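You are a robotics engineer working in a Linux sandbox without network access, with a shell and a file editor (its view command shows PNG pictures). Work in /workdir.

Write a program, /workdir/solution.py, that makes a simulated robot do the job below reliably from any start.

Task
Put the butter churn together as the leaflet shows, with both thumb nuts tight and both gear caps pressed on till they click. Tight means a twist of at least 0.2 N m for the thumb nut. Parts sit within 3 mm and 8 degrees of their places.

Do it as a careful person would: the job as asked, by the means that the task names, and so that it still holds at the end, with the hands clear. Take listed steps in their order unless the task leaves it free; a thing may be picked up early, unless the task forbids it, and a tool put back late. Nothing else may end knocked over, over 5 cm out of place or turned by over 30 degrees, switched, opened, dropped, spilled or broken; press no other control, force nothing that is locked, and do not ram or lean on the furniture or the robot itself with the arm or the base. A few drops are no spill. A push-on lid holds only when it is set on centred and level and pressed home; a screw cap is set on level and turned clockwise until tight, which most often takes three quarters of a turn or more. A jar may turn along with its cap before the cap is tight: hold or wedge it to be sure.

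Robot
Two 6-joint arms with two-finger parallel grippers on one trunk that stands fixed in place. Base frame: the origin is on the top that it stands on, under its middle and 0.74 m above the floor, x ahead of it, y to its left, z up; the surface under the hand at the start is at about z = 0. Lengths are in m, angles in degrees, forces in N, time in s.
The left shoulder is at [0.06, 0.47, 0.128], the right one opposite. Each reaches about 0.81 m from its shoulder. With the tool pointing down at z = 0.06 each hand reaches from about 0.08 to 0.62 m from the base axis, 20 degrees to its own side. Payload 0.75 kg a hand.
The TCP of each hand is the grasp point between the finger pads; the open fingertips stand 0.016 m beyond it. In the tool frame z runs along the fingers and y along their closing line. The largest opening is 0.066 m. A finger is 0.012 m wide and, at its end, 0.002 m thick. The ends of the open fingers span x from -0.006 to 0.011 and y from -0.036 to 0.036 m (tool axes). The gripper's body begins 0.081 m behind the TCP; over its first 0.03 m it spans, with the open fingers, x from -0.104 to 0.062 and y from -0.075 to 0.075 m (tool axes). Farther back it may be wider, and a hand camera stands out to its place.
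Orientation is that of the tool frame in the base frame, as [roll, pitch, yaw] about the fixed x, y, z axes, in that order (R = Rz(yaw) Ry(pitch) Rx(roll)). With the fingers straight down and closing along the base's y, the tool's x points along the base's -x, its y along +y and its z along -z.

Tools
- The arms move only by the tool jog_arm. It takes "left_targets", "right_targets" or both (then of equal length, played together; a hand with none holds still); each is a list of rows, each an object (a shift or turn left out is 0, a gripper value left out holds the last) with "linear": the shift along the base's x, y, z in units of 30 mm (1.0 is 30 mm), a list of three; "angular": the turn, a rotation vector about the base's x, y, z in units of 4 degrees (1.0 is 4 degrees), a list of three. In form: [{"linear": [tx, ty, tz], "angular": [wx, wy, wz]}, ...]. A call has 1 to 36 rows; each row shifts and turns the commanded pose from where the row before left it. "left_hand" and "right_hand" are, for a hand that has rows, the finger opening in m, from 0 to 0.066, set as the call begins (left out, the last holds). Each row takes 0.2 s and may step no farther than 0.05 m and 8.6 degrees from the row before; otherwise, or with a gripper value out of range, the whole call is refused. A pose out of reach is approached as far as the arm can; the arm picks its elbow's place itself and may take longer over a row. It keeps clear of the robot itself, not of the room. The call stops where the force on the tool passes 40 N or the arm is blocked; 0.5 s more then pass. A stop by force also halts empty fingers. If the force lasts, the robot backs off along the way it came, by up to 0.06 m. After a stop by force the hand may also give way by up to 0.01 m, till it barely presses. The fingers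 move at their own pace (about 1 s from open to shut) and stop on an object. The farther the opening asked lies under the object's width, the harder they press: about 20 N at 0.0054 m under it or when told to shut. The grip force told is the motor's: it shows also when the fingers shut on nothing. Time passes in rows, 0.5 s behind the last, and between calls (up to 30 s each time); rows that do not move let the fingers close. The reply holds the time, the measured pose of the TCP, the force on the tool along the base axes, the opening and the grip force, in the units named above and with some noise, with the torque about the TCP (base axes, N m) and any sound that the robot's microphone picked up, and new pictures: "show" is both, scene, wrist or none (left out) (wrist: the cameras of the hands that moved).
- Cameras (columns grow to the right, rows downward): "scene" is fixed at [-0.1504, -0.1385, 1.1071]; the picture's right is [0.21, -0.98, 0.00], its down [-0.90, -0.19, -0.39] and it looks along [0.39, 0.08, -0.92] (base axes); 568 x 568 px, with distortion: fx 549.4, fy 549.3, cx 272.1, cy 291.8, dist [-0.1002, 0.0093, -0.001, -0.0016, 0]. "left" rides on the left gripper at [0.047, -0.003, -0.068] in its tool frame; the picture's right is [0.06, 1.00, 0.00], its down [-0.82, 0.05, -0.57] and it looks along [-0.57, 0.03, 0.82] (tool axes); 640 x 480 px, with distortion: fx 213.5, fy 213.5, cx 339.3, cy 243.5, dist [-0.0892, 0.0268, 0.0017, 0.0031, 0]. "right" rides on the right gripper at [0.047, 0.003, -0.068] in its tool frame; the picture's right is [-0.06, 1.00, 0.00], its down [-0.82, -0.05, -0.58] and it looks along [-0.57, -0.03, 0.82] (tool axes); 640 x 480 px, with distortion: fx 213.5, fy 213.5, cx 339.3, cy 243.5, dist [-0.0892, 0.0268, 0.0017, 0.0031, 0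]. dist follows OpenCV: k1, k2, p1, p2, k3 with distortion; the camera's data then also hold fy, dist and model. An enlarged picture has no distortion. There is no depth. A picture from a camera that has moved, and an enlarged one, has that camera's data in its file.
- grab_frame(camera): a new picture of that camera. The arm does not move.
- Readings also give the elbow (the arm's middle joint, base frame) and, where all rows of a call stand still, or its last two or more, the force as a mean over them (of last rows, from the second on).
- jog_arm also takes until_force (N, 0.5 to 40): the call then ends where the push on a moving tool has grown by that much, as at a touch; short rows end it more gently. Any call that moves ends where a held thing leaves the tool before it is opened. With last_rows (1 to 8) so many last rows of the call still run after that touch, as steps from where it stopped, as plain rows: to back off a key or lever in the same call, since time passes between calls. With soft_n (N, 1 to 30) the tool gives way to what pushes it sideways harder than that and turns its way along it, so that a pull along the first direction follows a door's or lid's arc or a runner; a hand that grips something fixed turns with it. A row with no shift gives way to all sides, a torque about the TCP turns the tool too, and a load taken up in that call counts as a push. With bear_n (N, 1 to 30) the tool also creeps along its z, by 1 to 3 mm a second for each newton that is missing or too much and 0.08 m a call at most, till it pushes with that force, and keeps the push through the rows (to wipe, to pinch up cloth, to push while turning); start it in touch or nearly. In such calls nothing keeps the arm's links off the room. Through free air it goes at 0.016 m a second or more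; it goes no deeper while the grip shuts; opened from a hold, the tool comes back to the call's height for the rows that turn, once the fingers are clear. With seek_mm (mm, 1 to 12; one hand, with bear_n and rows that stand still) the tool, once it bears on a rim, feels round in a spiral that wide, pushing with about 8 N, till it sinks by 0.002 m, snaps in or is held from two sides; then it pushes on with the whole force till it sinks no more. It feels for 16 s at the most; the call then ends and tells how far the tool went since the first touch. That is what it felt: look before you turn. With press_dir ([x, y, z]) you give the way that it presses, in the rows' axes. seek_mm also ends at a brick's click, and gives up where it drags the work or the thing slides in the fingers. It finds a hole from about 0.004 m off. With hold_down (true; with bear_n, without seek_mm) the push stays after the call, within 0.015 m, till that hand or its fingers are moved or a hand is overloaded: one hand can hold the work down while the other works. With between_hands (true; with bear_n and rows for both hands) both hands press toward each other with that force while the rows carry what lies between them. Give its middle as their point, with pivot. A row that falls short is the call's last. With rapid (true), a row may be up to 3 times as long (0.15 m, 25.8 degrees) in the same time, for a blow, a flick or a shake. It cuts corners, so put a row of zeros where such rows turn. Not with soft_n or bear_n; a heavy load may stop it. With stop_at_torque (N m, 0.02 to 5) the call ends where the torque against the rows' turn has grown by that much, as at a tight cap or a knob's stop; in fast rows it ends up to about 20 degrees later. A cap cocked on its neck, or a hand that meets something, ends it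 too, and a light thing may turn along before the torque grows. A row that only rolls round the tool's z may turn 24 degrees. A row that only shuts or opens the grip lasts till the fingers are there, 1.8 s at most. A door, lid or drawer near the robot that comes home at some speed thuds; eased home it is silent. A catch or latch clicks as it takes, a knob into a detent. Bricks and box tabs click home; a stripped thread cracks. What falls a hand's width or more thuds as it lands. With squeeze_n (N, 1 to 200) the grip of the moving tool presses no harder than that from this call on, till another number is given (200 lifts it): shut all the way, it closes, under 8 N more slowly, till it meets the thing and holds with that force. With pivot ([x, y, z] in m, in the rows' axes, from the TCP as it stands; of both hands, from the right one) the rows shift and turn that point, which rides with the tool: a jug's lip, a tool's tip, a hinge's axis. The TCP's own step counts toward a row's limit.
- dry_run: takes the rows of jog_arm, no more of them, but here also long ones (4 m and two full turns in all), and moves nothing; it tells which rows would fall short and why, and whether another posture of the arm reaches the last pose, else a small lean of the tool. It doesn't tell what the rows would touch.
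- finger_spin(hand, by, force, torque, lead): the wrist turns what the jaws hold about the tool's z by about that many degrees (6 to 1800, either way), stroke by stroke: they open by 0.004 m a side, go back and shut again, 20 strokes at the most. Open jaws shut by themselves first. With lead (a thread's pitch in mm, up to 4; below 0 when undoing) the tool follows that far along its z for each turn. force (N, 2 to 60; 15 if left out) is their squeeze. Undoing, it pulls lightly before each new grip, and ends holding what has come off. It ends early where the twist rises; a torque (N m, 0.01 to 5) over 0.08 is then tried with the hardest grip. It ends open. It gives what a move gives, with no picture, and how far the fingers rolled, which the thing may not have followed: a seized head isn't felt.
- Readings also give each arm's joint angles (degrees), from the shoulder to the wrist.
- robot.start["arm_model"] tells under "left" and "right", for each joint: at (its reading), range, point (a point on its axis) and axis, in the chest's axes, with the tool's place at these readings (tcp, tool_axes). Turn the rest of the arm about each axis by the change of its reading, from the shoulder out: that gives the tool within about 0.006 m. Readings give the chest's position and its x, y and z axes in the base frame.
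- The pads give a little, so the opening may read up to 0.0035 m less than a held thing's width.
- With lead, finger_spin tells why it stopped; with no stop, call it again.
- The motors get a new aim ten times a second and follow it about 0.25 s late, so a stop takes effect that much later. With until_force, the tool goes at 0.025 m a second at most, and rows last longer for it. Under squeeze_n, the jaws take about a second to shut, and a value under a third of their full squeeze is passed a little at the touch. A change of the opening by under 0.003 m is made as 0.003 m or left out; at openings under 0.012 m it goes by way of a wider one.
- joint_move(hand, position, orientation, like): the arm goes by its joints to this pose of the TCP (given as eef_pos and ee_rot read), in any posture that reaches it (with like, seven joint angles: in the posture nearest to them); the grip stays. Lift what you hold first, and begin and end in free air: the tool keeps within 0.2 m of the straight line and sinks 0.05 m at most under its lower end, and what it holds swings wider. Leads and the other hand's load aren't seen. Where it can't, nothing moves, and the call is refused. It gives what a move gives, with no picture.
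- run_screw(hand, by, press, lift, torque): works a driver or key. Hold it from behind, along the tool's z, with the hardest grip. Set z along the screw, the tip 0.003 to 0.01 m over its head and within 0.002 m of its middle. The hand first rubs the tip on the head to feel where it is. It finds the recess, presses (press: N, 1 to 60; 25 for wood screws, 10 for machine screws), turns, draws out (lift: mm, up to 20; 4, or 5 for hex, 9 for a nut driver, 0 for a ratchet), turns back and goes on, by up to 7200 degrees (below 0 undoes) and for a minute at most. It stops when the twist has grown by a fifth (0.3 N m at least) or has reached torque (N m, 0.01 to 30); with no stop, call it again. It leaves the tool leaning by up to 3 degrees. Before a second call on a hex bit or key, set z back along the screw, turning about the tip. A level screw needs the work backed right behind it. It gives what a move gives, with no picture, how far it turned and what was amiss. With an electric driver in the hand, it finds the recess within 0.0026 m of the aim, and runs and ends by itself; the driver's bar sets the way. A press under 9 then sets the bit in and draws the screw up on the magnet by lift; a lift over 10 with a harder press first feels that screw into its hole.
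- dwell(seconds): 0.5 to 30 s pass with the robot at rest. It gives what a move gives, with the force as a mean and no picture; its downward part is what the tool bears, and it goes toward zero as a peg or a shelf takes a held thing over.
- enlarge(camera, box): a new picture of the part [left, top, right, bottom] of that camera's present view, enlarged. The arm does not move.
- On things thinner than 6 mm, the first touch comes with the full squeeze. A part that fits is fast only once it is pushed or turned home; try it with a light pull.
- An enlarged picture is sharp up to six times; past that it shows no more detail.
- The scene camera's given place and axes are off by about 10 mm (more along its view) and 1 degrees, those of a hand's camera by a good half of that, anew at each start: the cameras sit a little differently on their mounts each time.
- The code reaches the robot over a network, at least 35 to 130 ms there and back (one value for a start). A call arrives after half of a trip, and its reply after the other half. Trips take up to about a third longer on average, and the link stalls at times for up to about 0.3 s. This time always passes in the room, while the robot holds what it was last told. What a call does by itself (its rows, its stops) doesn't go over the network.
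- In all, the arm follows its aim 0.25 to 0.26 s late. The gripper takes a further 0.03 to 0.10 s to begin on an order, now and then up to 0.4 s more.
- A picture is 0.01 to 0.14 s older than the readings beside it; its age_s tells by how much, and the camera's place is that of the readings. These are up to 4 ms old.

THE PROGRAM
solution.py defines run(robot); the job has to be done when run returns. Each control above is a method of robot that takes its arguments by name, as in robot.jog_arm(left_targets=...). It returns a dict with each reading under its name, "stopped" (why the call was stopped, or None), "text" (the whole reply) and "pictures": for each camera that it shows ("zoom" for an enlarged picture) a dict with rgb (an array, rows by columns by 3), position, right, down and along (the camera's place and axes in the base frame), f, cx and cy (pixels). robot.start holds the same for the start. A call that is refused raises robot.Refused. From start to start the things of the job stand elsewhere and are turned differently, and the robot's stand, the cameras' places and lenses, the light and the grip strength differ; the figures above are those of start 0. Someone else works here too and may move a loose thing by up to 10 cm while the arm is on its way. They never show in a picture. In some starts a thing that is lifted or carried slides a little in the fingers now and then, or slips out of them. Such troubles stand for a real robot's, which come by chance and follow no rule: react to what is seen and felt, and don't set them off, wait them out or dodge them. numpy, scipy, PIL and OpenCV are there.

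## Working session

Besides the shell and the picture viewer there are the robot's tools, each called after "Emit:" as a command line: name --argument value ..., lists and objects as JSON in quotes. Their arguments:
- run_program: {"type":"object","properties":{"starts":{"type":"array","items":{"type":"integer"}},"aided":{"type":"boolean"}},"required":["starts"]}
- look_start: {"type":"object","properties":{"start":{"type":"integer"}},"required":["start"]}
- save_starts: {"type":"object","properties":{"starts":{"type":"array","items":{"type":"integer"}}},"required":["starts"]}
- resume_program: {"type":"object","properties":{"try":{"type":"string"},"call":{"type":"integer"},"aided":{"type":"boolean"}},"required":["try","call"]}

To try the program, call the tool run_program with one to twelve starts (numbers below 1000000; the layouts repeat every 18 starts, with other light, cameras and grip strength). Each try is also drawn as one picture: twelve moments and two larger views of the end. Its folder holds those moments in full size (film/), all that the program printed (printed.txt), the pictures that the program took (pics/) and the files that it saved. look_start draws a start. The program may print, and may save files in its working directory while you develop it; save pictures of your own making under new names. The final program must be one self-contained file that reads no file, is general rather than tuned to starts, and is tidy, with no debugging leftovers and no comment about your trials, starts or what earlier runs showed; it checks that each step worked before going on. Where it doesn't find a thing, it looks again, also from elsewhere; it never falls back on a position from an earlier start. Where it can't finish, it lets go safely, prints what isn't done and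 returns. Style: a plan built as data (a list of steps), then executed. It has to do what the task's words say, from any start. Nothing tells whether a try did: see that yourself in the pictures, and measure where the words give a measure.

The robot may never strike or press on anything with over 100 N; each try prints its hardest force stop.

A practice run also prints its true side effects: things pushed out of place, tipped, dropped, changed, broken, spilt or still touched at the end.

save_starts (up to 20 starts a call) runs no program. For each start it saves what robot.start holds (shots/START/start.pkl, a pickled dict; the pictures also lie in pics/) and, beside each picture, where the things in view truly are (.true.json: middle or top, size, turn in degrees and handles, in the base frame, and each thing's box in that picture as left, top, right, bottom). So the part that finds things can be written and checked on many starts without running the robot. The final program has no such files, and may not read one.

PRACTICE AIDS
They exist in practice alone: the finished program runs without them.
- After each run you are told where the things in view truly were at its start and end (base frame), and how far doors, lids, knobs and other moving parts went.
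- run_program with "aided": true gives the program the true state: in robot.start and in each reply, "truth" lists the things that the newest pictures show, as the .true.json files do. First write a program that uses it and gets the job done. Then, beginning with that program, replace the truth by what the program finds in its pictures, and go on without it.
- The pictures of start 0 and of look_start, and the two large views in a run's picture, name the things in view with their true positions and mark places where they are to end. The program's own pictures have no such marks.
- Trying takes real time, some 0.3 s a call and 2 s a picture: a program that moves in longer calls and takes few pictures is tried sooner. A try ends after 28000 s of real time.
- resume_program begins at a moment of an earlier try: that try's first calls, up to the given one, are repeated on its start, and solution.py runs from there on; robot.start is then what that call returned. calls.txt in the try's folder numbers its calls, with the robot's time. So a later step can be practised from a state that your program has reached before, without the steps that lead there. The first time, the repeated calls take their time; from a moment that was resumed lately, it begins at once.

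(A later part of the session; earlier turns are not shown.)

```bash
cd /workdir; cat src/50_calibrate.py src/60_scene.py src/70_measure.py
```

```text
# ---------------------------------------------------------------- calibration

class Map:
    """A grid over the table's top."""

    def __init__(self, low, high, pitch):
        self.low, self.pitch = np.array(low, float), pitch
        self.points = np.stack(np.meshgrid(*(np.arange(a, b, pitch) for a, b in zip(low, high)), indexing="ij"), -1)

    def sample(self, view, image, height):
        """The image laid out on the grid at that height, and where the view really shows it."""
        points = np.dstack([self.points, np.full(self.points.shape[:2], height)])
        pixels = view.project(points).astype(np.float32)
        ahead = unit(points - view.eye) @ view.frame[:3, 2] > 0.5
        free = cv2.remap(view.free, pixels, None, cv2.INTER_NEAREST) > 0
        return cv2.remap(image, pixels, None, cv2.INTER_LINEAR), ahead & free

    def stencil(self, shape, reach):
        """A function of x and y, sampled at this grid's pitch."""
        steps = np.arange(-(reach // self.pitch), reach // self.pitch + 1) * self.pitch
        return shape(np.stack(np.meshgrid(steps, steps, indexing="ij"), -1)).astype(np.float32)


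def locate_camera(arm):
    """Finds how the camera sits on the hand from its view of the fingers."""
    view = arm.picture(apply(arm.tool, (5, 0, 0)), 48)
    view.frame = arm.told_mount
    edges = finger_edges(arm.opening)
    guesses = [np.eye(4)] + [place for _, place in slide(view, edges, np.eye(4), 12, keep=2)]
    best = max((fit([view], edges, guess, firmness(8, 8, 3, 3), (24, 14, 9, 6, 4, 3, 2)) for guess in guesses),
               key=lambda found: found.score)
    arm.mount = inverse(best.place) @ arm.told_mount
    return best


def board_view(view):
    """The view with the boards in white on black; the red lid counts as hiding them."""
    image = view.blurred(1.0)
    red, green, blue = np.moveaxis(image, 2, 0)
    light = image.mean(2)
    mask = (light < 0.6 * np.percentile(light[view.free > 0], 75)) & (red > 1.12 * green) & (red > 1.2 * blue)
    mask = cv2.morphologyEx(mask.astype(np.uint8), cv2.MORPH_OPEN, np.ones((5, 5)))
    mask = cv2.morphologyEx(mask, cv2.MORPH_CLOSE, np.ones((9, 9)))
    result = view.showing(np.dstack([200 * mask] * 3))
    result.free = view.free * cv2.erode((red < 2.5 * green + 15).astype(np.uint8), np.ones((13, 13)))
    return result


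def guess_boards(views):
    """The two boards' rough places: the dasher board is the one farther left."""
    table = Map((20, -760), (600, 600), 8)
    votes, looks = np.zeros((2, *table.points.shape[:2]), np.float32)
    for view in views:
        mask, seen = table.sample(view, view.rgb[..., 0], BOARD_HEIGHT)
        votes += seen * (mask / 100 - 1)
        looks += seen
    scores = {}
    for spin in range(-130, -49, 5):
        def square(points):
            reach = np.abs(points @ turn(Z, spin)[:2, :2]).max(-1)
            return (reach < 120) - 1.0 * ((reach > 140) & (reach < 165))
        scores[spin] = cv2.filter2D(votes / (looks + 0.5), -1, table.stencil(square, 240), borderType=cv2.BORDER_CONSTANT)
    spins, scores = list(scores), np.array(list(scores.values()))
    places = []
    for _ in BOARDS:
        spin, *cell = np.unravel_index(scores.argmax(), scores.shape)
        middle = table.points[tuple(cell)]
        places.append(shift(*middle) @ turn(Z, spins[spin]))
        scores[:, np.linalg.norm(table.points - middle, axis=2) < 250] = -np.inf
    return dict(zip(BOARDS, sorted(places, key=lambda place: -place[1, 3])))


def calibrate(arms, views):
    """Finds the offsets of both arms' joints together with the boards' places, so that the
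    boards' edges fit in all views. Gives those places and how well they fit."""
    masks = [board_view(view) for view in views]
    guesses = guess_boards(masks)
    spread = np.r_[[1.5, 0.7, 0.7, 3, 1.5, 3, 0.3, 0.3, 0.3, 0.15, 0.15, 0.15] * 2, [40, 40, 8] * 2]

    def arrange(values):
        for arm, own in zip(arms, values[:24].reshape(2, 12)):
            arm.offsets, arm.flange = own[:6], pose(own[6:9], rotation(np.radians(own[9:])))
        boards = [guess @ shift(x, y) @ turn(Z, spin) for guess, (x, y, spin) in zip(guesses.values(), values[24:].reshape(2, 3))]
        return boards, [view.arm.true(view.reading) @ view.arm.mount for view in views]

    values = np.zeros(len(spread))
    for reach in (40, 40, 28, 20, 14, 14, 10, 10, 8, 6, 5, 4, 3, 3, 2.5, 2.5):
        nudged = [arrange(values + step) for step in 1e-3 * np.eye(len(values))]
        boards, cameras = arrange(values)
        matrix, pull, scores = np.diag(spread ** -2.0), -values / spread ** 2, []
        for (i, view), (j, shape) in product(enumerate(masks if reach > 7 else views), enumerate(BOARDS.values())):
            view.frame = cameras[i]
            trace = Trace(view, shape, boards[j], limit=200)
            if len(trace.points) < 10:
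                continue
            width = 0.4 * reach
            gaps, trust, best = trace.search(reach).pulls(boards[j], width)
            slopes = trace.jacobian(boards[j]) @ np.array(
                [difference(boards[j], cameras[i] @ inverse(c[i]) @ b[j]) * 1e3 for b, c in nudged]).T
            weighted = slopes.T * trace.weight * trace.contour * trust / (9 * width ** 2)
            matrix, pull = matrix + weighted @ slopes, pull + weighted @ gaps
            scores.extend(best[trace.contour])
        values += np.linalg.solve(matrix, pull)
    boards, _ = arrange(values)
    for view in views:
        view.arm.posed(view)
    return dict(zip(BOARDS, boards)), float(np.mean(scores))


# ---------------------------------------------------------------- the table and the ways over it

@dataclass(eq=False)
class Thing:
    """A part. While an arm holds it, `grip` is its pose in that arm's tool frame."""

    kind: Kind
    place: np.ndarray
    grip: np.ndarray = None
    fitted: bool = False
    misses: dict = field(default_factory=dict)

    @property
    def middle(self):
        return apply(self.place, self.kind.middle)

    @property
    def tilt(self):
        return angle_between(self.place[:3, 2], Z)


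def placed(frame, balls):
    return np.c_[apply(frame, balls[:, :3]), balls[:, 3]]


BOARD_BALLS = {name: shape.balls() for name, shape in BOARDS.items()}
BOARD_BALLS["dasher board"] = np.vstack([BOARD_BALLS["dasher board"], HOLDER_SHAPE.balls()])
LEAFLET_BALLS = np.array([(0.454 * up + 6, y, 0.891 * up, 8) for up in range(0, 300, 14) for y in range(-210, 211, 15)])
ROBOT_BALLS = np.array([(0, 0, z, 60 if z < 60 else 35) for z in range(0, 500, 20)]
                       + [(60 + x, side * 470 + y, z, 10) for side in (1, -1) for radius, z in ((98, 10), (60, 45), (60, 70))
                          for x, y in polar(radius, np.arange(0, 360, 8))])


class Scene:
    """What is known of the table: the fixed things, the parts and the arms."""

    def __init__(self, robot):
        self.robot = robot
        self.arms = [Arm(robot, "left"), Arm(robot, "right")]
        self.boards = {}
        self.clutter = np.zeros((0, 4))
        self.things = []
        self.false_hints = []
        self.surveys = 0

    def fitted(self, kind=None):
        return [thing for thing in self.things if thing.fitted and kind in (None, thing.kind)]

    def loose(self, kind):
        return [thing for thing in self.things if not thing.fitted and thing.kind is kind]

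    def obstacles(self, *without):
        balls = [ROBOT_BALLS, self.clutter] + [placed(place, BOARD_BALLS[name]) for name, place in self.boards.items()]
        return np.vstack(balls + [placed(thing.place, thing.kind.balls) for thing in self.things
                                  if thing.grip is None and thing not in without])

    def ground(self, points):
        """The height of the table, board or plate under the points."""
        heights = np.zeros(np.shape(points)[:-1])
        slabs = [(place, BOARD_SIZES[name], BOARD_HEIGHT) for name, place in self.boards.items()]
        for place, size, top in slabs + [(stand.place, PLATE_SIZE, PLATE_TOP) for stand in self.fitted(STAND)]:
            heights[np.all(np.abs(apply(inverse(place), points)[..., :2]) < np.array(size) / 2, -1)] = top
        return heights

    def room(self, hulls, frame, obstacles):
        """How far those solids are from the nearest obstacle or from the ground."""
        corners = apply(frame, np.vstack([hull.corners for hull in hulls]))
        near = obstacles[np.all((obstacles[:, :3] > corners.min(0) - 70) & (obstacles[:, :3] < corners.max(0) + 70), 1)]
        local = apply(inverse(frame), near[:, :3])
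        return min(np.min(corners[:, 2] - self.ground(corners)),
                   *(np.min(hull.distance(local) - near[:, 3], initial=40) for hull in hulls))

    def body_room(self, arm, tool, obstacles):
        upper, fore, _ = arm.linkage.frames(arm.angles(tool))
        tall = obstacles[obstacles[:, 2] > 90]
        return min(self.room(GRIPPER_BODY, tool, obstacles), *(self.room([ARM_LINK], link, tall) for link in (upper, fore)))

    def travel_room(self, arm, tool, obstacles):
        rooms = [self.body_room(arm, tool, obstacles), self.room(fingers(round(max(arm.opening, arm.jaws))), tool, obstacles)]
        rooms += [self.room([arm.load.kind.hull], tool @ arm.load.grip, obstacles)] if arm.load else []
        return min(rooms)

    def route(self, arm, goal):
        """The lowest way to the goal that keeps clear of everything, as legs of joint angles."""
        obstacles = self.obstacles()
        ends = [arm.tool, goal]
        rooms = [self.travel_room(arm, end, obstacles) for end in ends]
        best, best_margin = None, -np.inf
        for height, inward in product((0, 80, 120, 160, 200, 240, 280, 310), (0, 90)):
            high = [arm.raised(end, height, inward) for end in ends]
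            stops = [arm.angles(end) for end in (ends[0], *high, goal)]
            legs = [arm.sweep(first, last) for first, last in zip(stops, stops[1:]) if np.abs(last - first).max() > 0.01]
            margin = np.inf
            for angles in sum(legs, []):
                tool = arm.linkage.tool(angles + arm.offsets)
                needed = min(25, *(room + 0.2 * gap(tool, end) - 2 for room, end in zip(rooms, ends)))
                margin = min(margin, self.travel_room(arm, tool, obstacles) - needed)
                if margin < min(best_margin, 0):
                    break
            if margin > best_margin:
                best, best_margin = legs, margin
            if margin >= 0:
                break
        return best

    def travel(self, arm, goal, jaws=None):
        if jaws is not None:
            arm.jaws = jaws
        arm.follow([arm.linkage.tool(angles) for leg in self.route(arm, goal) for angles in leg + leg[-1:]] or [arm.reading], jaws)
        if gap(arm.tool, goal) > 30:
            raise Setback(f"the {arm.name} arm did not get where it was going")

    def park(self, arm):
        goal = upright((240, np.sign(arm.linkage.shoulder[1]) * 540, 260))
        if gap(arm.tool, goal) > 30:
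            self.travel(arm, goal)


# ---------------------------------------------------------------- close looks

CLOSE, FAR = (16, 10, 7, 5, 3), (6, 4, 3, 2.5, 2)


def merit(found):
    return (found.score - 0.15) * found.count ** 0.4


def best_fit(views, shape, guesses, prior, reach, screens=(), reaches=CLOSE):
    """The best of the fits from each guess and from its likeliest shifts by up to `reach` mm."""
    starts = [(guess, guess) for guess in guesses if len(guesses) < 20]
    shifted = [(score, guess, place) for guess in guesses if reach for score, place in slide(views[0], shape, guess, reach, screens, keep=2)]
    starts += [entry[1:] for entry in sorted(shifted, key=lambda entry: -entry[0])[:24]]
    rough = [(fit(views, shape, place, prior, reaches[:2], screens, guess), guess) for guess, place in starts or [(guesses[0],) * 2]]
    rough.sort(key=lambda pair: -merit(pair[0]))
    fine = [fit(views, shape, found.place, prior, reaches[2:], screens, guess) for found, guess in rough[:5]]
    for found in fine:
        singles = [fit([view], shape, found.place, firmness(0.5, 0.5, 0.3, 0.3), reaches[2:], screens) for view in views]
        found.score = sum(single.score * single.count for single in singles) / (sum(single.count for single in singles) + 1e-9)
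    return max(fine, key=merit)


def spun(kind, place):
    """The place, and those near it that a fit could not tell from it by itself."""
    return [place @ turn(Z, spin) for spin in ((0, -kind.ripple / 3, kind.ripple / 3) if 0 < kind.ripple < 45 else (0,))]


def insight(view, shape, place, point, radius):
    """How much the shape's edges near that point tell of its position, as an information matrix."""
    trace = Trace(view, shape, place, limit=400)
    if not len(trace.points):
        return 1e-3 * np.eye(3)
    near = np.exp(-np.sum((apply(place, trace.points) - point) ** 2, 1) / radius ** 2)
    slopes = trace.jacobian(place)[:, :3]
    return (slopes.T * trace.weight * near) @ slopes + 1e-3 * np.eye(3)


def stereo(scene, arm, base, shape, place, points, radius):
    """Takes pictures of the shape round each of the points, from those two poses near `base` that
    tell most. The last ones taken come first."""
    obstacles, options = scene.obstacles(), []
    for offset in [(0, 0), *polar(22, np.arange(4) * 90), *polar(45, np.arange(8) * 45 + 22), *polar(75, np.arange(8) * 45)]:
        tools = (shift(*offset, up) @ base for up in (0, 20, 45, 80))
        tool = next((t for t in tools if arm.slack(t) > 2 and scene.travel_room(arm, t, obstacles) > 17), None)
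        if tool is not None:
            options.append((tool, np.array([insight(arm.foreseen(tool), shape, place, point, 0.7 * radius) for point in points])))
    pairs = sorted(combinations(options, 2), key=lambda two: np.einsum("kii", np.linalg.inv(two[0][1] + two[1][1])))
    pair = next((two for two in pairs[:40] if all(arm.reaches(tool) for tool, _ in two)), None)
    if pair is None:
        raise Setback("there is no place to look from")
    views = []
    for tool, _ in sorted(pair, key=lambda option: -gap(option[0], base)):
        scene.travel(arm, tool)
        views += [arm.picture(point, radius) for point in points]
    return views[::-1]


def spins(kind):
    """Turns about the part's axis, so many that a fit from one of them finds the true one."""
    span = kind.period or kind.ripple
    return [turn(Z, spin) for spin in np.arange(0, span, np.clip(kind.ripple / 3, span / 32, 15))] if span else [np.eye(4)]


def tumbles(kind):
    """Turns to all the directions that the part's axis may have."""
    count = int(np.clip(0.12 * kind.size ** 2, 70, 400)) if kind.tumble > 45 else 170
    heights = 1 - 2 * (np.arange(count) + 0.5) / count
    directions = np.c_[polar(np.sqrt(1 - heights ** 2), 137.508 * np.arange(count)), heights]
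    rolls = spins(kind)[:{GEAR: 3, NUT: 1, SHAFT: 1}.get(kind)]
    return [swing(Z, direction) @ roll for direction in directions if angle_between(direction, Z) < kind.tumble + 3 for roll in rolls]


def find_pose(views, kind, middle, turns, reach, screens=(), reaches=CLOSE):
    """Finds how a part of that kind lies near that point."""
    guesses = [pose(middle) @ axes @ pose(-kind.middle) for axes in turns]
    found = best_fit(views, kind.shape, guesses, firmness(10, 10, 12, 8), reach, screens, reaches)
    return best_fit(views, kind.shape, [found.place @ spin for spin in spins(kind)] + spun(kind, found.place)[1:],
                    firmness(4, 4, 5, 5), 2 * (len(spins(kind)) > 15), screens, reaches)


def measure_loose(scene, arm, thing, base):
    """Finds how a loose part lies, and makes sure that it is the right part."""
    kind = thing.kind
    views = stereo(scene, arm, base, kind.shape, thing.place, [thing.middle], 1.15 * kind.size + 16)
    screens = [(other.kind.shape, other.place) for other in scene.fitted() if gap(other.place, thing.place) < 200]
    level = [*spins(kind), *[turn(X, 180)] * (kind.tumble == 180 and kind is not SHAFT)]
    found = max(best_fit(views, kind.shape, spun(kind, thing.place), firmness(10, 5, 8, 8), 18, screens),
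                find_pose(views, kind, thing.middle, level, 18, screens), key=merit)
    if found.score < 0.55 or kind.size < 20 and angle_between(found.place[:3, 2], Z) > 4:
        found = max(found, find_pose(views, kind, thing.middle, tumbles(kind), 18, screens), key=merit)
    middle = apply(found.place, kind.middle)
    rivals = [find_pose(views, other, middle, [pose(axes=found.place) @ spin for spin in spins(other)[:3]], 4, screens)
              for other in LOOKALIKES if kind in LOOKALIKES and other is not kind]
    if found.score < 0.4 or any(rival.score > found.score + 0.05 for rival in rivals):
        scene.false_hints.append((kind, thing.middle))
        raise Lost(f"the {kind.name} is not where it was seen")
    thing.place = kind.alike(found.place, thing.place if thing.tilt < 100 else np.eye(4))


def measure_load(arm):
    """Finds how the part sits in the fingers."""
    thing, kind = arm.load, arm.load.kind
    if arm.opening < min(kind.width, kind.height) - 5:
        raise Lost(f"the {kind.name} is not in the fingers")
    view = arm.picture(apply(arm.tool @ thing.grip, kind.middle), 1.3 * kind.size + 4)
    view.screens = [screen for screen in view.screens if screen[0] is not kind.shape]
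    found = best_fit([view], kind.shape, spun(kind, view.tool @ thing.grip), firmness(2, 2, 4, 5), 6)
    if found.score < 0.5:
        pivots = [pose(kind.pad) @ turn(Y, tip) @ pose(-np.array(kind.pad)) for tip in (-32, -20, -10, 10, 20, 32)]
        found = max(found, best_fit([view], kind.shape, [view.tool @ pivot @ thing.grip for pivot in pivots],
                                    firmness(4, 4, 6, 6), 10), key=merit)
    thing.place = kind.alike(found.place, view.tool @ thing.grip)
    thing.grip = inverse(view.tool) @ thing.place
    if found.score < 0.3:
        raise Setback(f"the {kind.name} cannot be made out in the fingers")


def churn_shape(scene):
    """All that is put together so far, in the stand's frame."""
    stand, *parts = scene.fitted()
    shape = STAND.shape
    for part in parts:
        within = inverse(stand.place) @ part.place
        shape = shape.joined(part.kind.shape, pose(within[:3, 3]) @ turn(Z, heading(within)))
    return shape


def measure_churn(scene, views, spin, reach, screens=()):
    """Finds the place of the stand with all that is on it; `spin` is how well its turn is known."""
    stand = scene.fitted(STAND)[0]
    level = pose(stand.place[:3, 3]) @ turn(Z, heading(stand.place))
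    found = best_fit(views, churn_shape(scene), [level], firmness(reach / 2, 1.5, 0.05, spin), reach, screens)
    if found.score < 0.25:
        raise Lost("the stand is not where it was")
    move_churn(scene, found.place)


def move_churn(scene, place):
    correction = place @ inverse(scene.fitted(STAND)[0].place)
    for thing in scene.fitted():
        thing.place = correction @ thing.place


def measure_fitted(scene, views, thing, guesses, prior, reach):
    screens = [(other.kind.shape, other.place) for other in scene.fitted() if other is not thing]
    return best_fit(views, thing.kind.shape, guesses, prior, reach, screens)
```

```bash
cd /workdir; cat src/72_search.py src/75_ways.py
```

```text
# ---------------------------------------------------------------- searching the table

LOOKOUTS = ((280, 620, 15), (300, 470, 0), (170, 330, 0), (330, 290, 45), (350, 100, -10), (200, 90, -50), (250, 260, -80))
HUES = {"red": (1.09, 0.05, 0.3), "green": (-0.85, -0.43, 0.3), "blue": (-0.46, 0.75, 0.25),
        "brass": (0.02, -0.5, 0.18), "white": (-0.14, 0.28, 0.1), "table": (0.03, 0.02, 0.13)}


def look_around(scene):
    """A round of pictures from both hands; each round is taken from somewhat other places."""
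    dx, dy = polar(25 * (scene.surveys > 0), 137.5 * scene.surveys)
    swivel = 15 * ((scene.surveys + 1) % 3 - 1)
    scene.surveys += 1
    views = []
    for arm in scene.arms:
        scene.park(arm)
    for arm, side in zip(scene.arms, (1, -1)):
        for x, y, azimuth in LOOKOUTS:
            scene.travel(arm, upright((x + dx, side * y + dy, 255), side * azimuth + swivel), 66)
            view = arm.picture()
            view.cover(fingers(66), view.tool)
            view.screens = []
            views.append(view)
        scene.park(arm)
    return views


def tones(scene, views):
    """For each view an image of redness, blueness and brightness, as compared with the table's."""
    sides = [place[1, 3] for place in scene.boards.values()]
    table = Map((100, min(sides) - 150), (460, max(sides) + 150), 8)
    bare = scene.ground(np.dstack([table.points, table.points[..., :1]])) == 0
    mixer = np.float32([[1, 0, 1 / 3], [-1, -1, 1 / 3], [0, 1, 1 / 3]])
    images = [np.log(view.blurred(0.6) + 8) @ mixer for view in views]
    samples = {arm: [] for arm in scene.arms}
    for view, image in zip(views, images):
        flat, seen = table.sample(view, image, 0)
        samples[view.arm].append(flat[seen & bare])
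    medians = {arm: np.median(np.vstack(found), 0) for arm, found in samples.items()}
    return [image - medians[view.arm] for view, image in zip(views, images)]


class Chart(Map):
    """What a round of pictures shows at one height, seen from above: how much each spot has each
    hue and, as "wood", how much it stands out from its ground."""

    def __init__(self, scene, views, images, low, high, height):
        super().__init__(low, high, 2)
        self.height = height
        self.ground = scene.ground(np.dstack([self.points, self.points[..., :1]])).astype(np.float32)
        plain = cv2.morphologyEx(self.ground, cv2.MORPH_GRADIENT, np.ones((9, 9))) == 0
        self.cues, total = dict.fromkeys([*HUES, "wood"], 0), 0.02
        for view, image in zip(views, images):
            flat, seen = self.sample(view, image, height)
            redness, blueness, light = np.moveaxis(flat, 2, 0)
            weight = seen / (1 + np.sum((self.points - view.eye[:2]) ** 2, 2, dtype=np.float32) / (view.eye[2] - height) ** 2) ** 3
            total += weight
            for hue, (red, blue, spread) in HUES.items():
                self.cues[hue] += weight * np.exp(-((redness - red) ** 2 + (blueness - blue) ** 2) / (2 * spread ** 2))
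            board = self.ground == BOARD_HEIGHT
            for region in (seen & board, seen & ~board):
                light = light - region * (np.median(light[region]) if region.any() else 0)
            level = cv2.medianBlur(np.clip(128 + 100 * light * seen, 0, 255).astype(np.uint8), 35) / 100 - 1.28
            self.cues["wood"] += weight * np.where(plain, np.clip(np.abs(light - level) / 0.22 - 0.25, 0, 1), 0.15)
        self.cues = {name: np.float32(cue / total) for name, cue in self.cues.items()}
        self.cues["foreign"] = np.float32(1 - 0.02 / total - self.cues["table"])

    def match(self, cue, shape, reach):
        """How much more of the cue lies where the shape is 1 than where it is -1, for each spot."""
        stencil = self.stencil(shape, reach)
        stencil = np.where(stencil > 0, 1 / np.sum(stencil > 0), stencil / np.sum(stencil < 0))
        return cv2.filter2D(self.cues[cue], -1, stencil, borderType=cv2.BORDER_CONSTANT)

    def hints(self, kind):
        """Score, middle and turn of the spots that look like a part of that kind."""
        turns = {PADDLE: spins(kind), SHAFT: [turn(Z, spin) @ turn(Y, 90) for spin in range(0, 180, 9)]}.get(kind, [np.eye(4)])

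        def outline(axes):
            def shape(points):
                local = apply(inverse(axes), np.c_[points.reshape(-1, 2), np.full(points[..., 0].size, -100)]) + kind.middle
                inside = kind.shape.hides(local, 1e6 * axes[2, :3]).reshape(points.shape[:2])
                away = cv2.distanceTransform(np.uint8(~inside), cv2.DIST_L2, 3) * self.pitch
                return inside - 1.0 * ((away > 5) & (away < 16))
            return shape

        scores = np.array([self.match(kind.hue, outline(axes), int(kind.size) + 16) for axes in turns])
        best = scores.max(0)
        cells = np.argwhere((best == cv2.dilate(best, np.ones((13, 13)))) & (best > 0.1))
        heights = self.ground + (5 if kind is SHAFT else kind.height / 2) if self.height < 20 else 0 * best + self.height
        return [(best[i, j], np.r_[self.points[i, j], heights[i, j]], turns[scores[:, i, j].argmax()]) for i, j in cells]


def nearest_views(views, point, count=3):
    seeing = [view for view in views if view.shows(np.array([point]))[0]] or views
    return sorted(seeing, key=lambda view: np.linalg.norm(view.eye - point))[:count]


def find_stand(scene, views):
    """The stand is looked for where it was or, at first, between the boards."""
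    if scene.fitted():
        guesses = [scene.fitted(STAND)[0].place @ turn(Z, spin) for spin in range(-30, 31, 6)]
    else:
        middle = np.mean([place[:3, 3] for place in scene.boards.values()], 0)
        guesses = [pose(middle) @ turn(Z, spin) for spin in range(-132, -45, 6)]
        scene.things.insert(0, Thing(STAND, guesses[0], fitted=True))
    near, shape = nearest_views(views, guesses[0][:3, 3], 4), churn_shape(scene)
    starts = [(score, shift(*view.on_level(view.project(apply(place, 20 * Z)), 20)[:2]) @ pose(axes=guess))
              for view in near for guess in guesses for score, place in slide(view, shape, guess, 130, keep=2)]
    starts.sort(key=lambda start: -start[0])
    found = best_fit(near, shape, [place for _, place in starts[:16]], firmness(15, 1, 0.1, 5), 0, reaches=(10, 6, 4, 3, 2))
    if found.score < 0.25:
        raise Lost("the stand is not to be seen")
    move_churn(scene, found.place)


def find_leaflet(chart):
    """The place of the middle of the leaflet's foot."""
    def foot(spin):
        def shape(points):
            ahead, aside = np.moveaxis(points @ turn(Z, spin)[:2, :2], -1, 0)
            behind, within = (ahead > 4) & (ahead < 40), np.abs(aside) < 205
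            return (behind & within) - 1.0 * (within & (ahead < -4) & (ahead > -40) | behind & (np.abs(np.abs(aside) - 270) < 50))
        return shape

    turns = range(-15, 16, 3)
    scores = np.array([chart.match("foreign", foot(spin), 330) for spin in turns]) * (chart.points[..., 0] > 400)
    spin, *cell = np.unravel_index(scores.argmax(), scores.shape)
    return shift(*chart.points[tuple(cell)] - [4, 0]) @ turn(Z, turns[spin])


def find_clutter(scene, chart, leaflet):
    """Balls for the leaflet and for other large things that have no part in the job."""
    other = cv2.morphologyEx(np.uint8(cv2.blur(chart.cues["foreign"], (7, 7)) > 0.5), cv2.MORPH_OPEN, np.ones((17, 17)))
    heights = np.minimum(3 * chart.pitch * cv2.distanceTransform(other, cv2.DIST_L2, 3), 55)[::5, ::5]
    points = chart.points[::5, ::5]
    keep = (heights > 0) & (apply(inverse(leaflet), np.dstack([points, heights]))[..., 0] < 0) | (heights > 0) & (np.abs(points[..., 1] - leaflet[1, 3]) > 330)
    known = [(thing.middle, thing.kind.size + 25) for thing in scene.things]
    for middle, reach in known + [(arm.linkage.shoulder, 150) for arm in scene.arms] + [(0 * Z, 110)]:
        keep &= np.linalg.norm(points - middle[:2], axis=2) > reach
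    return np.vstack([placed(leaflet, LEAFLET_BALLS), np.c_[points[keep], heights[keep] - 5, np.full(keep.sum(), 5)]])


def find_parts(scene, views, charts, leaflet, wanted):
    """Puts a thing into the scene for each of the kinds, at its likeliest spot."""
    stand = scene.fitted(STAND)[0]
    foreign = cv2.blur(charts[0].cues["foreign"], (35, 35))

    def credit(kind, score, middle):
        ahead, aside, _ = apply(inverse(leaflet), middle)
        taken = [other for other in scene.things if (other.kind.hue == kind.hue or kind.hue == "wood" or {kind, other.kind} <= {*LOOKALIKES})
                 and np.linalg.norm(other.middle - middle) < (8 if other.fitted and middle[2] > 20 else other.kind.radius + 8)]
        by_robot = np.min(np.linalg.norm(ROBOT_BALLS[:, :2] - middle[:2], axis=1) - ROBOT_BALLS[:, 3]) < 4
        bearing = kind is BUSHING and middle[2] < 110 and np.linalg.norm((middle - stand.middle)[:2]) < 62
        if taken or by_robot or bearing or ahead > 0 and abs(aside) < 260:
            return 0
        cell = tuple(np.clip((middle[:2] - charts[0].low) / charts[0].pitch, 0, np.array(foreign.shape) - 1).astype(int))
        amid_cloth = kind.size < 40 and middle[2] < 20 and foreign[cell] > 0.6 or kind.hue == "wood" and foreign[cell] > 0.4
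        doubts = sum(other is kind and np.linalg.norm(point - middle) < 15 for other, point in scene.false_hints)
        return score * 0.3 ** (doubts + amid_cloth + (middle[2] > 25) / 3)

    for kind in sorted(wanted, key=[LID, WHEEL, CAP, SPACER, GEAR, NUT, BUSHING, SHAFT, PADDLE].index):
        hints = [hint for chart in (charts if kind.hue != "wood" else charts[:1]) for hint in chart.hints(kind)]
        if kind is SHAFT:
            hints.append((2, apply(scene.boards["dasher board"], (*HOLDER, HOLDER_FLOOR)) + kind.middle, np.eye(4)))
        rated = sorted(((credit(kind, *hint[:2]), *hint[1:]) for hint in hints), key=lambda hint: -hint[0])
        options = []
        for rating, middle, axes in [hint for hint in rated[:4] if hint[0] > max(0.03, 0.35 * rated[0][0])]:
            turns = [axes, axes @ turn(Y, 180)] if axes[2, 2] < 0.5 else [axes] if kind is PADDLE else spins(kind)
            guesses = [pose(middle) @ axes @ pose(-kind.middle) for axes in turns]
            found = best_fit(nearest_views(views, middle), kind.shape, guesses, firmness(5, 3, 3, 6), 8, reaches=FAR)
            options.append((found.score ** 3 * rating, found.place))
        if options:
            scene.things.append(Thing(kind, max(options, key=lambda option: option[0])[1]))


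def study(scene, views, wanted):
    find_stand(scene, views)
    scene.things = scene.fitted()
    images = tones(scene, views)
    middle = scene.fitted(STAND)[0].middle[:2]
    charts = [Chart(scene, views, images, (10, -830), (640, 830), 15)]
    if scene.surveys > 1:
        charts += [Chart(scene, views, images, middle - 130, middle + 130, height) for height in (32, 60, 85, 110, 135, 155)]
    leaflet = find_leaflet(charts[0])
    find_parts(scene, views, charts, leaflet, wanted)
    scene.clutter = find_clutter(scene, charts[0], leaflet)
    return charts, leaflet


def survey(scene, wanted):
    """Looks over the whole table for the boards, the stand, the leaflet and the wanted kinds of parts."""
    views = look_around(scene)
    boards, score = calibrate(scene.arms, views)
    if score < 0.3:
        raise Lost("the boards are not to be seen")
    scene.boards = boards
    study(scene, views, wanted)


# ---------------------------------------------------------------- choosing arm and grip

LEANS = (0, 10, -10, 20, -20, 30, -30, 40, -40, 50, -50, 70, -70, 90, -90)


@dataclass
class Way:
    """How a part is to be carried: `grip` is its pose in the tool frame, `end` where it is let go."""

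    cost: float = np.inf
    arm: Arm = None
    grip: np.ndarray = None
    jaws: float = 0.0
    end: np.ndarray = None


def grips(kind):
    """All ways to hold that kind of part, each with its lean against the part's axis."""
    for lean, azimuth in product(LEANS, kind.azimuths):
        point = kind.grip + 3 * abs(np.sin(np.radians(min(abs(lean), 50) * (abs(lean) < 60)))) * Z
        yield lean, pose(kind.pad) @ inverse(upright(point, azimuth, lean))


def slant(tool):
    return angle_between(tool[:3, 2], -Z)


class Planner:
    """Weighs the ways to take a part and to put it somewhere."""

    def __init__(self, scene, thing):
        self.scene, self.thing, self.kind = scene, thing, thing.kind
        self.obstacles = scene.obstacles(thing)
        self.known = {}

    def strain(self, arm, tool, rise, jaws):
        """What it costs to come down to that pose from `rise` mm above: little where the arm is far
        from its limits and from all obstacles."""
        key = (arm.name, rise, jaws, *np.round(tool[:3] * [20, 20, 20, 1]).ravel())
            tools = tool, shift(z=rise) @ tool
            slack = min(map(arm.slack, tools))
            body = slack > 2 and min(self.scene.body_room(arm, pose_, self.obstacles) for pose_ in tools)
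            tips = body > 7 and self.scene.room(fingers(round(jaws)), tool, self.obstacles)
            twist = np.abs(arm.angles(tool)[[3, 5]]) @ [1 / 60, 1 / 120]
            self.known[key] = 20 / slack + 30 / body + 3 / tips + twist + (slant(tool) / 20) ** 2 if tips > 0.8 else np.inf

    def best_end(self, arm, grip, ends):
        """The cheapest of the ends, which come as cost, place and height of the approach."""
        back = inverse(grip)
        return min(((cost + self.strain(arm, end @ back, rise, self.kind.width + 8), end) for cost, end, rise in ends),
                   key=lambda pair: pair[0], default=(np.inf, None))

    def best_way(self, start, ends_for, arms, limit=np.inf):
        """The cheapest way from that place to one of the ends that a grip allows."""
        kind, best = self.kind, Way(limit)
        options = [((lean / 20) ** 2 + 2 * (lean < 0), grip, start @ inverse(grip)) for lean, grip in grips(kind)]
        for (cost, grip, tool), arm in product(sorted(options, key=lambda o: o[0] + (slant(o[2]) / 20) ** 2), arms):
            if cost + (slant(tool) / 20) ** 2 + 3 > best.cost or slant(tool) > 55:
                continue
            cost += self.thing.misses.get((arm.name, round(grip[2, 2], 1)), 0)
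            strain, jaws = min((self.strain(arm, tool, 40, kind.width + play) + 30 / play, kind.width + play) for play in (16, 9))
            if cost + strain + 2 < best.cost and self.scene.room(fingers(round(jaws)), tool, placed(start, kind.balls)) > 0.8:
                last, end = self.best_end(arm, grip, ends_for(grip))
                if cost + strain + last < best.cost and all(map(arm.reaches, (tool, shift(z=40) @ tool, end @ inverse(grip)))):
                    best = Way(cost + strain + last, arm, grip, jaws, end)
        return best

    def spots(self, seat):
        """Bare places on the table or a board, those best for a change of grip first."""
        scene, radius = self.scene, self.kind.radius
        sides = [place[1, 3] for place in scene.boards.values()]
        points = Map((120, min(sides) - 60), (420, max(sides) + 60), 15).points.reshape(-1, 2)
        points = np.c_[points, scene.ground(np.c_[points, 0 * points[:, 0]])]
        tall = np.clip(self.obstacles[:, 2] - 30, 0, 100) * 0.4
        free = np.array([np.min(np.linalg.norm(self.obstacles[:, :2] - p[:2], axis=1) - self.obstacles[:, 3] - tall) for p in points])

        def effort(*places):
            return np.min([np.max(np.broadcast_arrays(*(np.linalg.norm((p - arm.linkage.shoulder)[..., :2], axis=-1) + extra
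                                                        for p, extra in places), 520), 0) for arm in scene.arms], 0)

        rating = (effort((self.thing.middle, 0), (points, 0)) + 2 * effort((points, 0), (seat[:3, 3], 30))
                  - np.minimum(free - radius, 45) + 0.05 * np.linalg.norm(points - self.thing.middle, axis=1))
        rating[(free < radius + 18) | (points[:, 2] > BOARD_HEIGHT)] = np.inf
        while np.isfinite(rating.min()):
            spot = points[rating.argmin()]
            rating[np.linalg.norm(points - spot, axis=1) < 40] = np.inf
            yield spot

    def ends_on(self, spot, grip):
        """Ways to set the part down there: upright or, where the grip forbids that, as nearly so as can be."""
        back = inverse(grip)
        for tip in (0, 20, 40, 65, 90):
            tipped = min((turn(back[:3, 1], sign * tip) for sign in (1, -1)), key=lambda place: slant(place @ back))
            if tip and (slant(back) < 40 or slant(tipped @ back) < 20):
                break
            x, y, _ = apply(tipped, self.kind.middle)
            resting = shift(-x, -y, -apply(tipped, self.kind.hull.corners)[:, 2].min()) @ tipped
            if slant(tipped @ back) < 56:
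                yield from (((tip / 12) ** 2, pose(spot) @ turn(Z, spin) @ resting, 30) for spin in range(0, 360, 15))

    def plan(self, seat, ends_for):
        """The best way to the seat and True, or a way to a spot from which the rest is easier and False."""
        start, arms = self.thing.place, self.scene.arms
        direct = self.best_way(start, ends_for, arms)
        best, total = None, direct.cost - 8
        for spot in islice(self.spots(seat), 4 * (direct.cost > 18)):
            onward = self.best_way(pose(spot), ends_for, arms, total - 5)
            first = self.best_way(start, lambda grip: self.ends_on(spot, grip), arms, total - onward.cost)
            if onward.arm and first.arm:
                best, total = first, first.cost + onward.cost
        if best is None and direct.arm is None:
            raise Setback(f"no hand can bring the {self.kind.name} to its place")
        return best or direct, best is None
```

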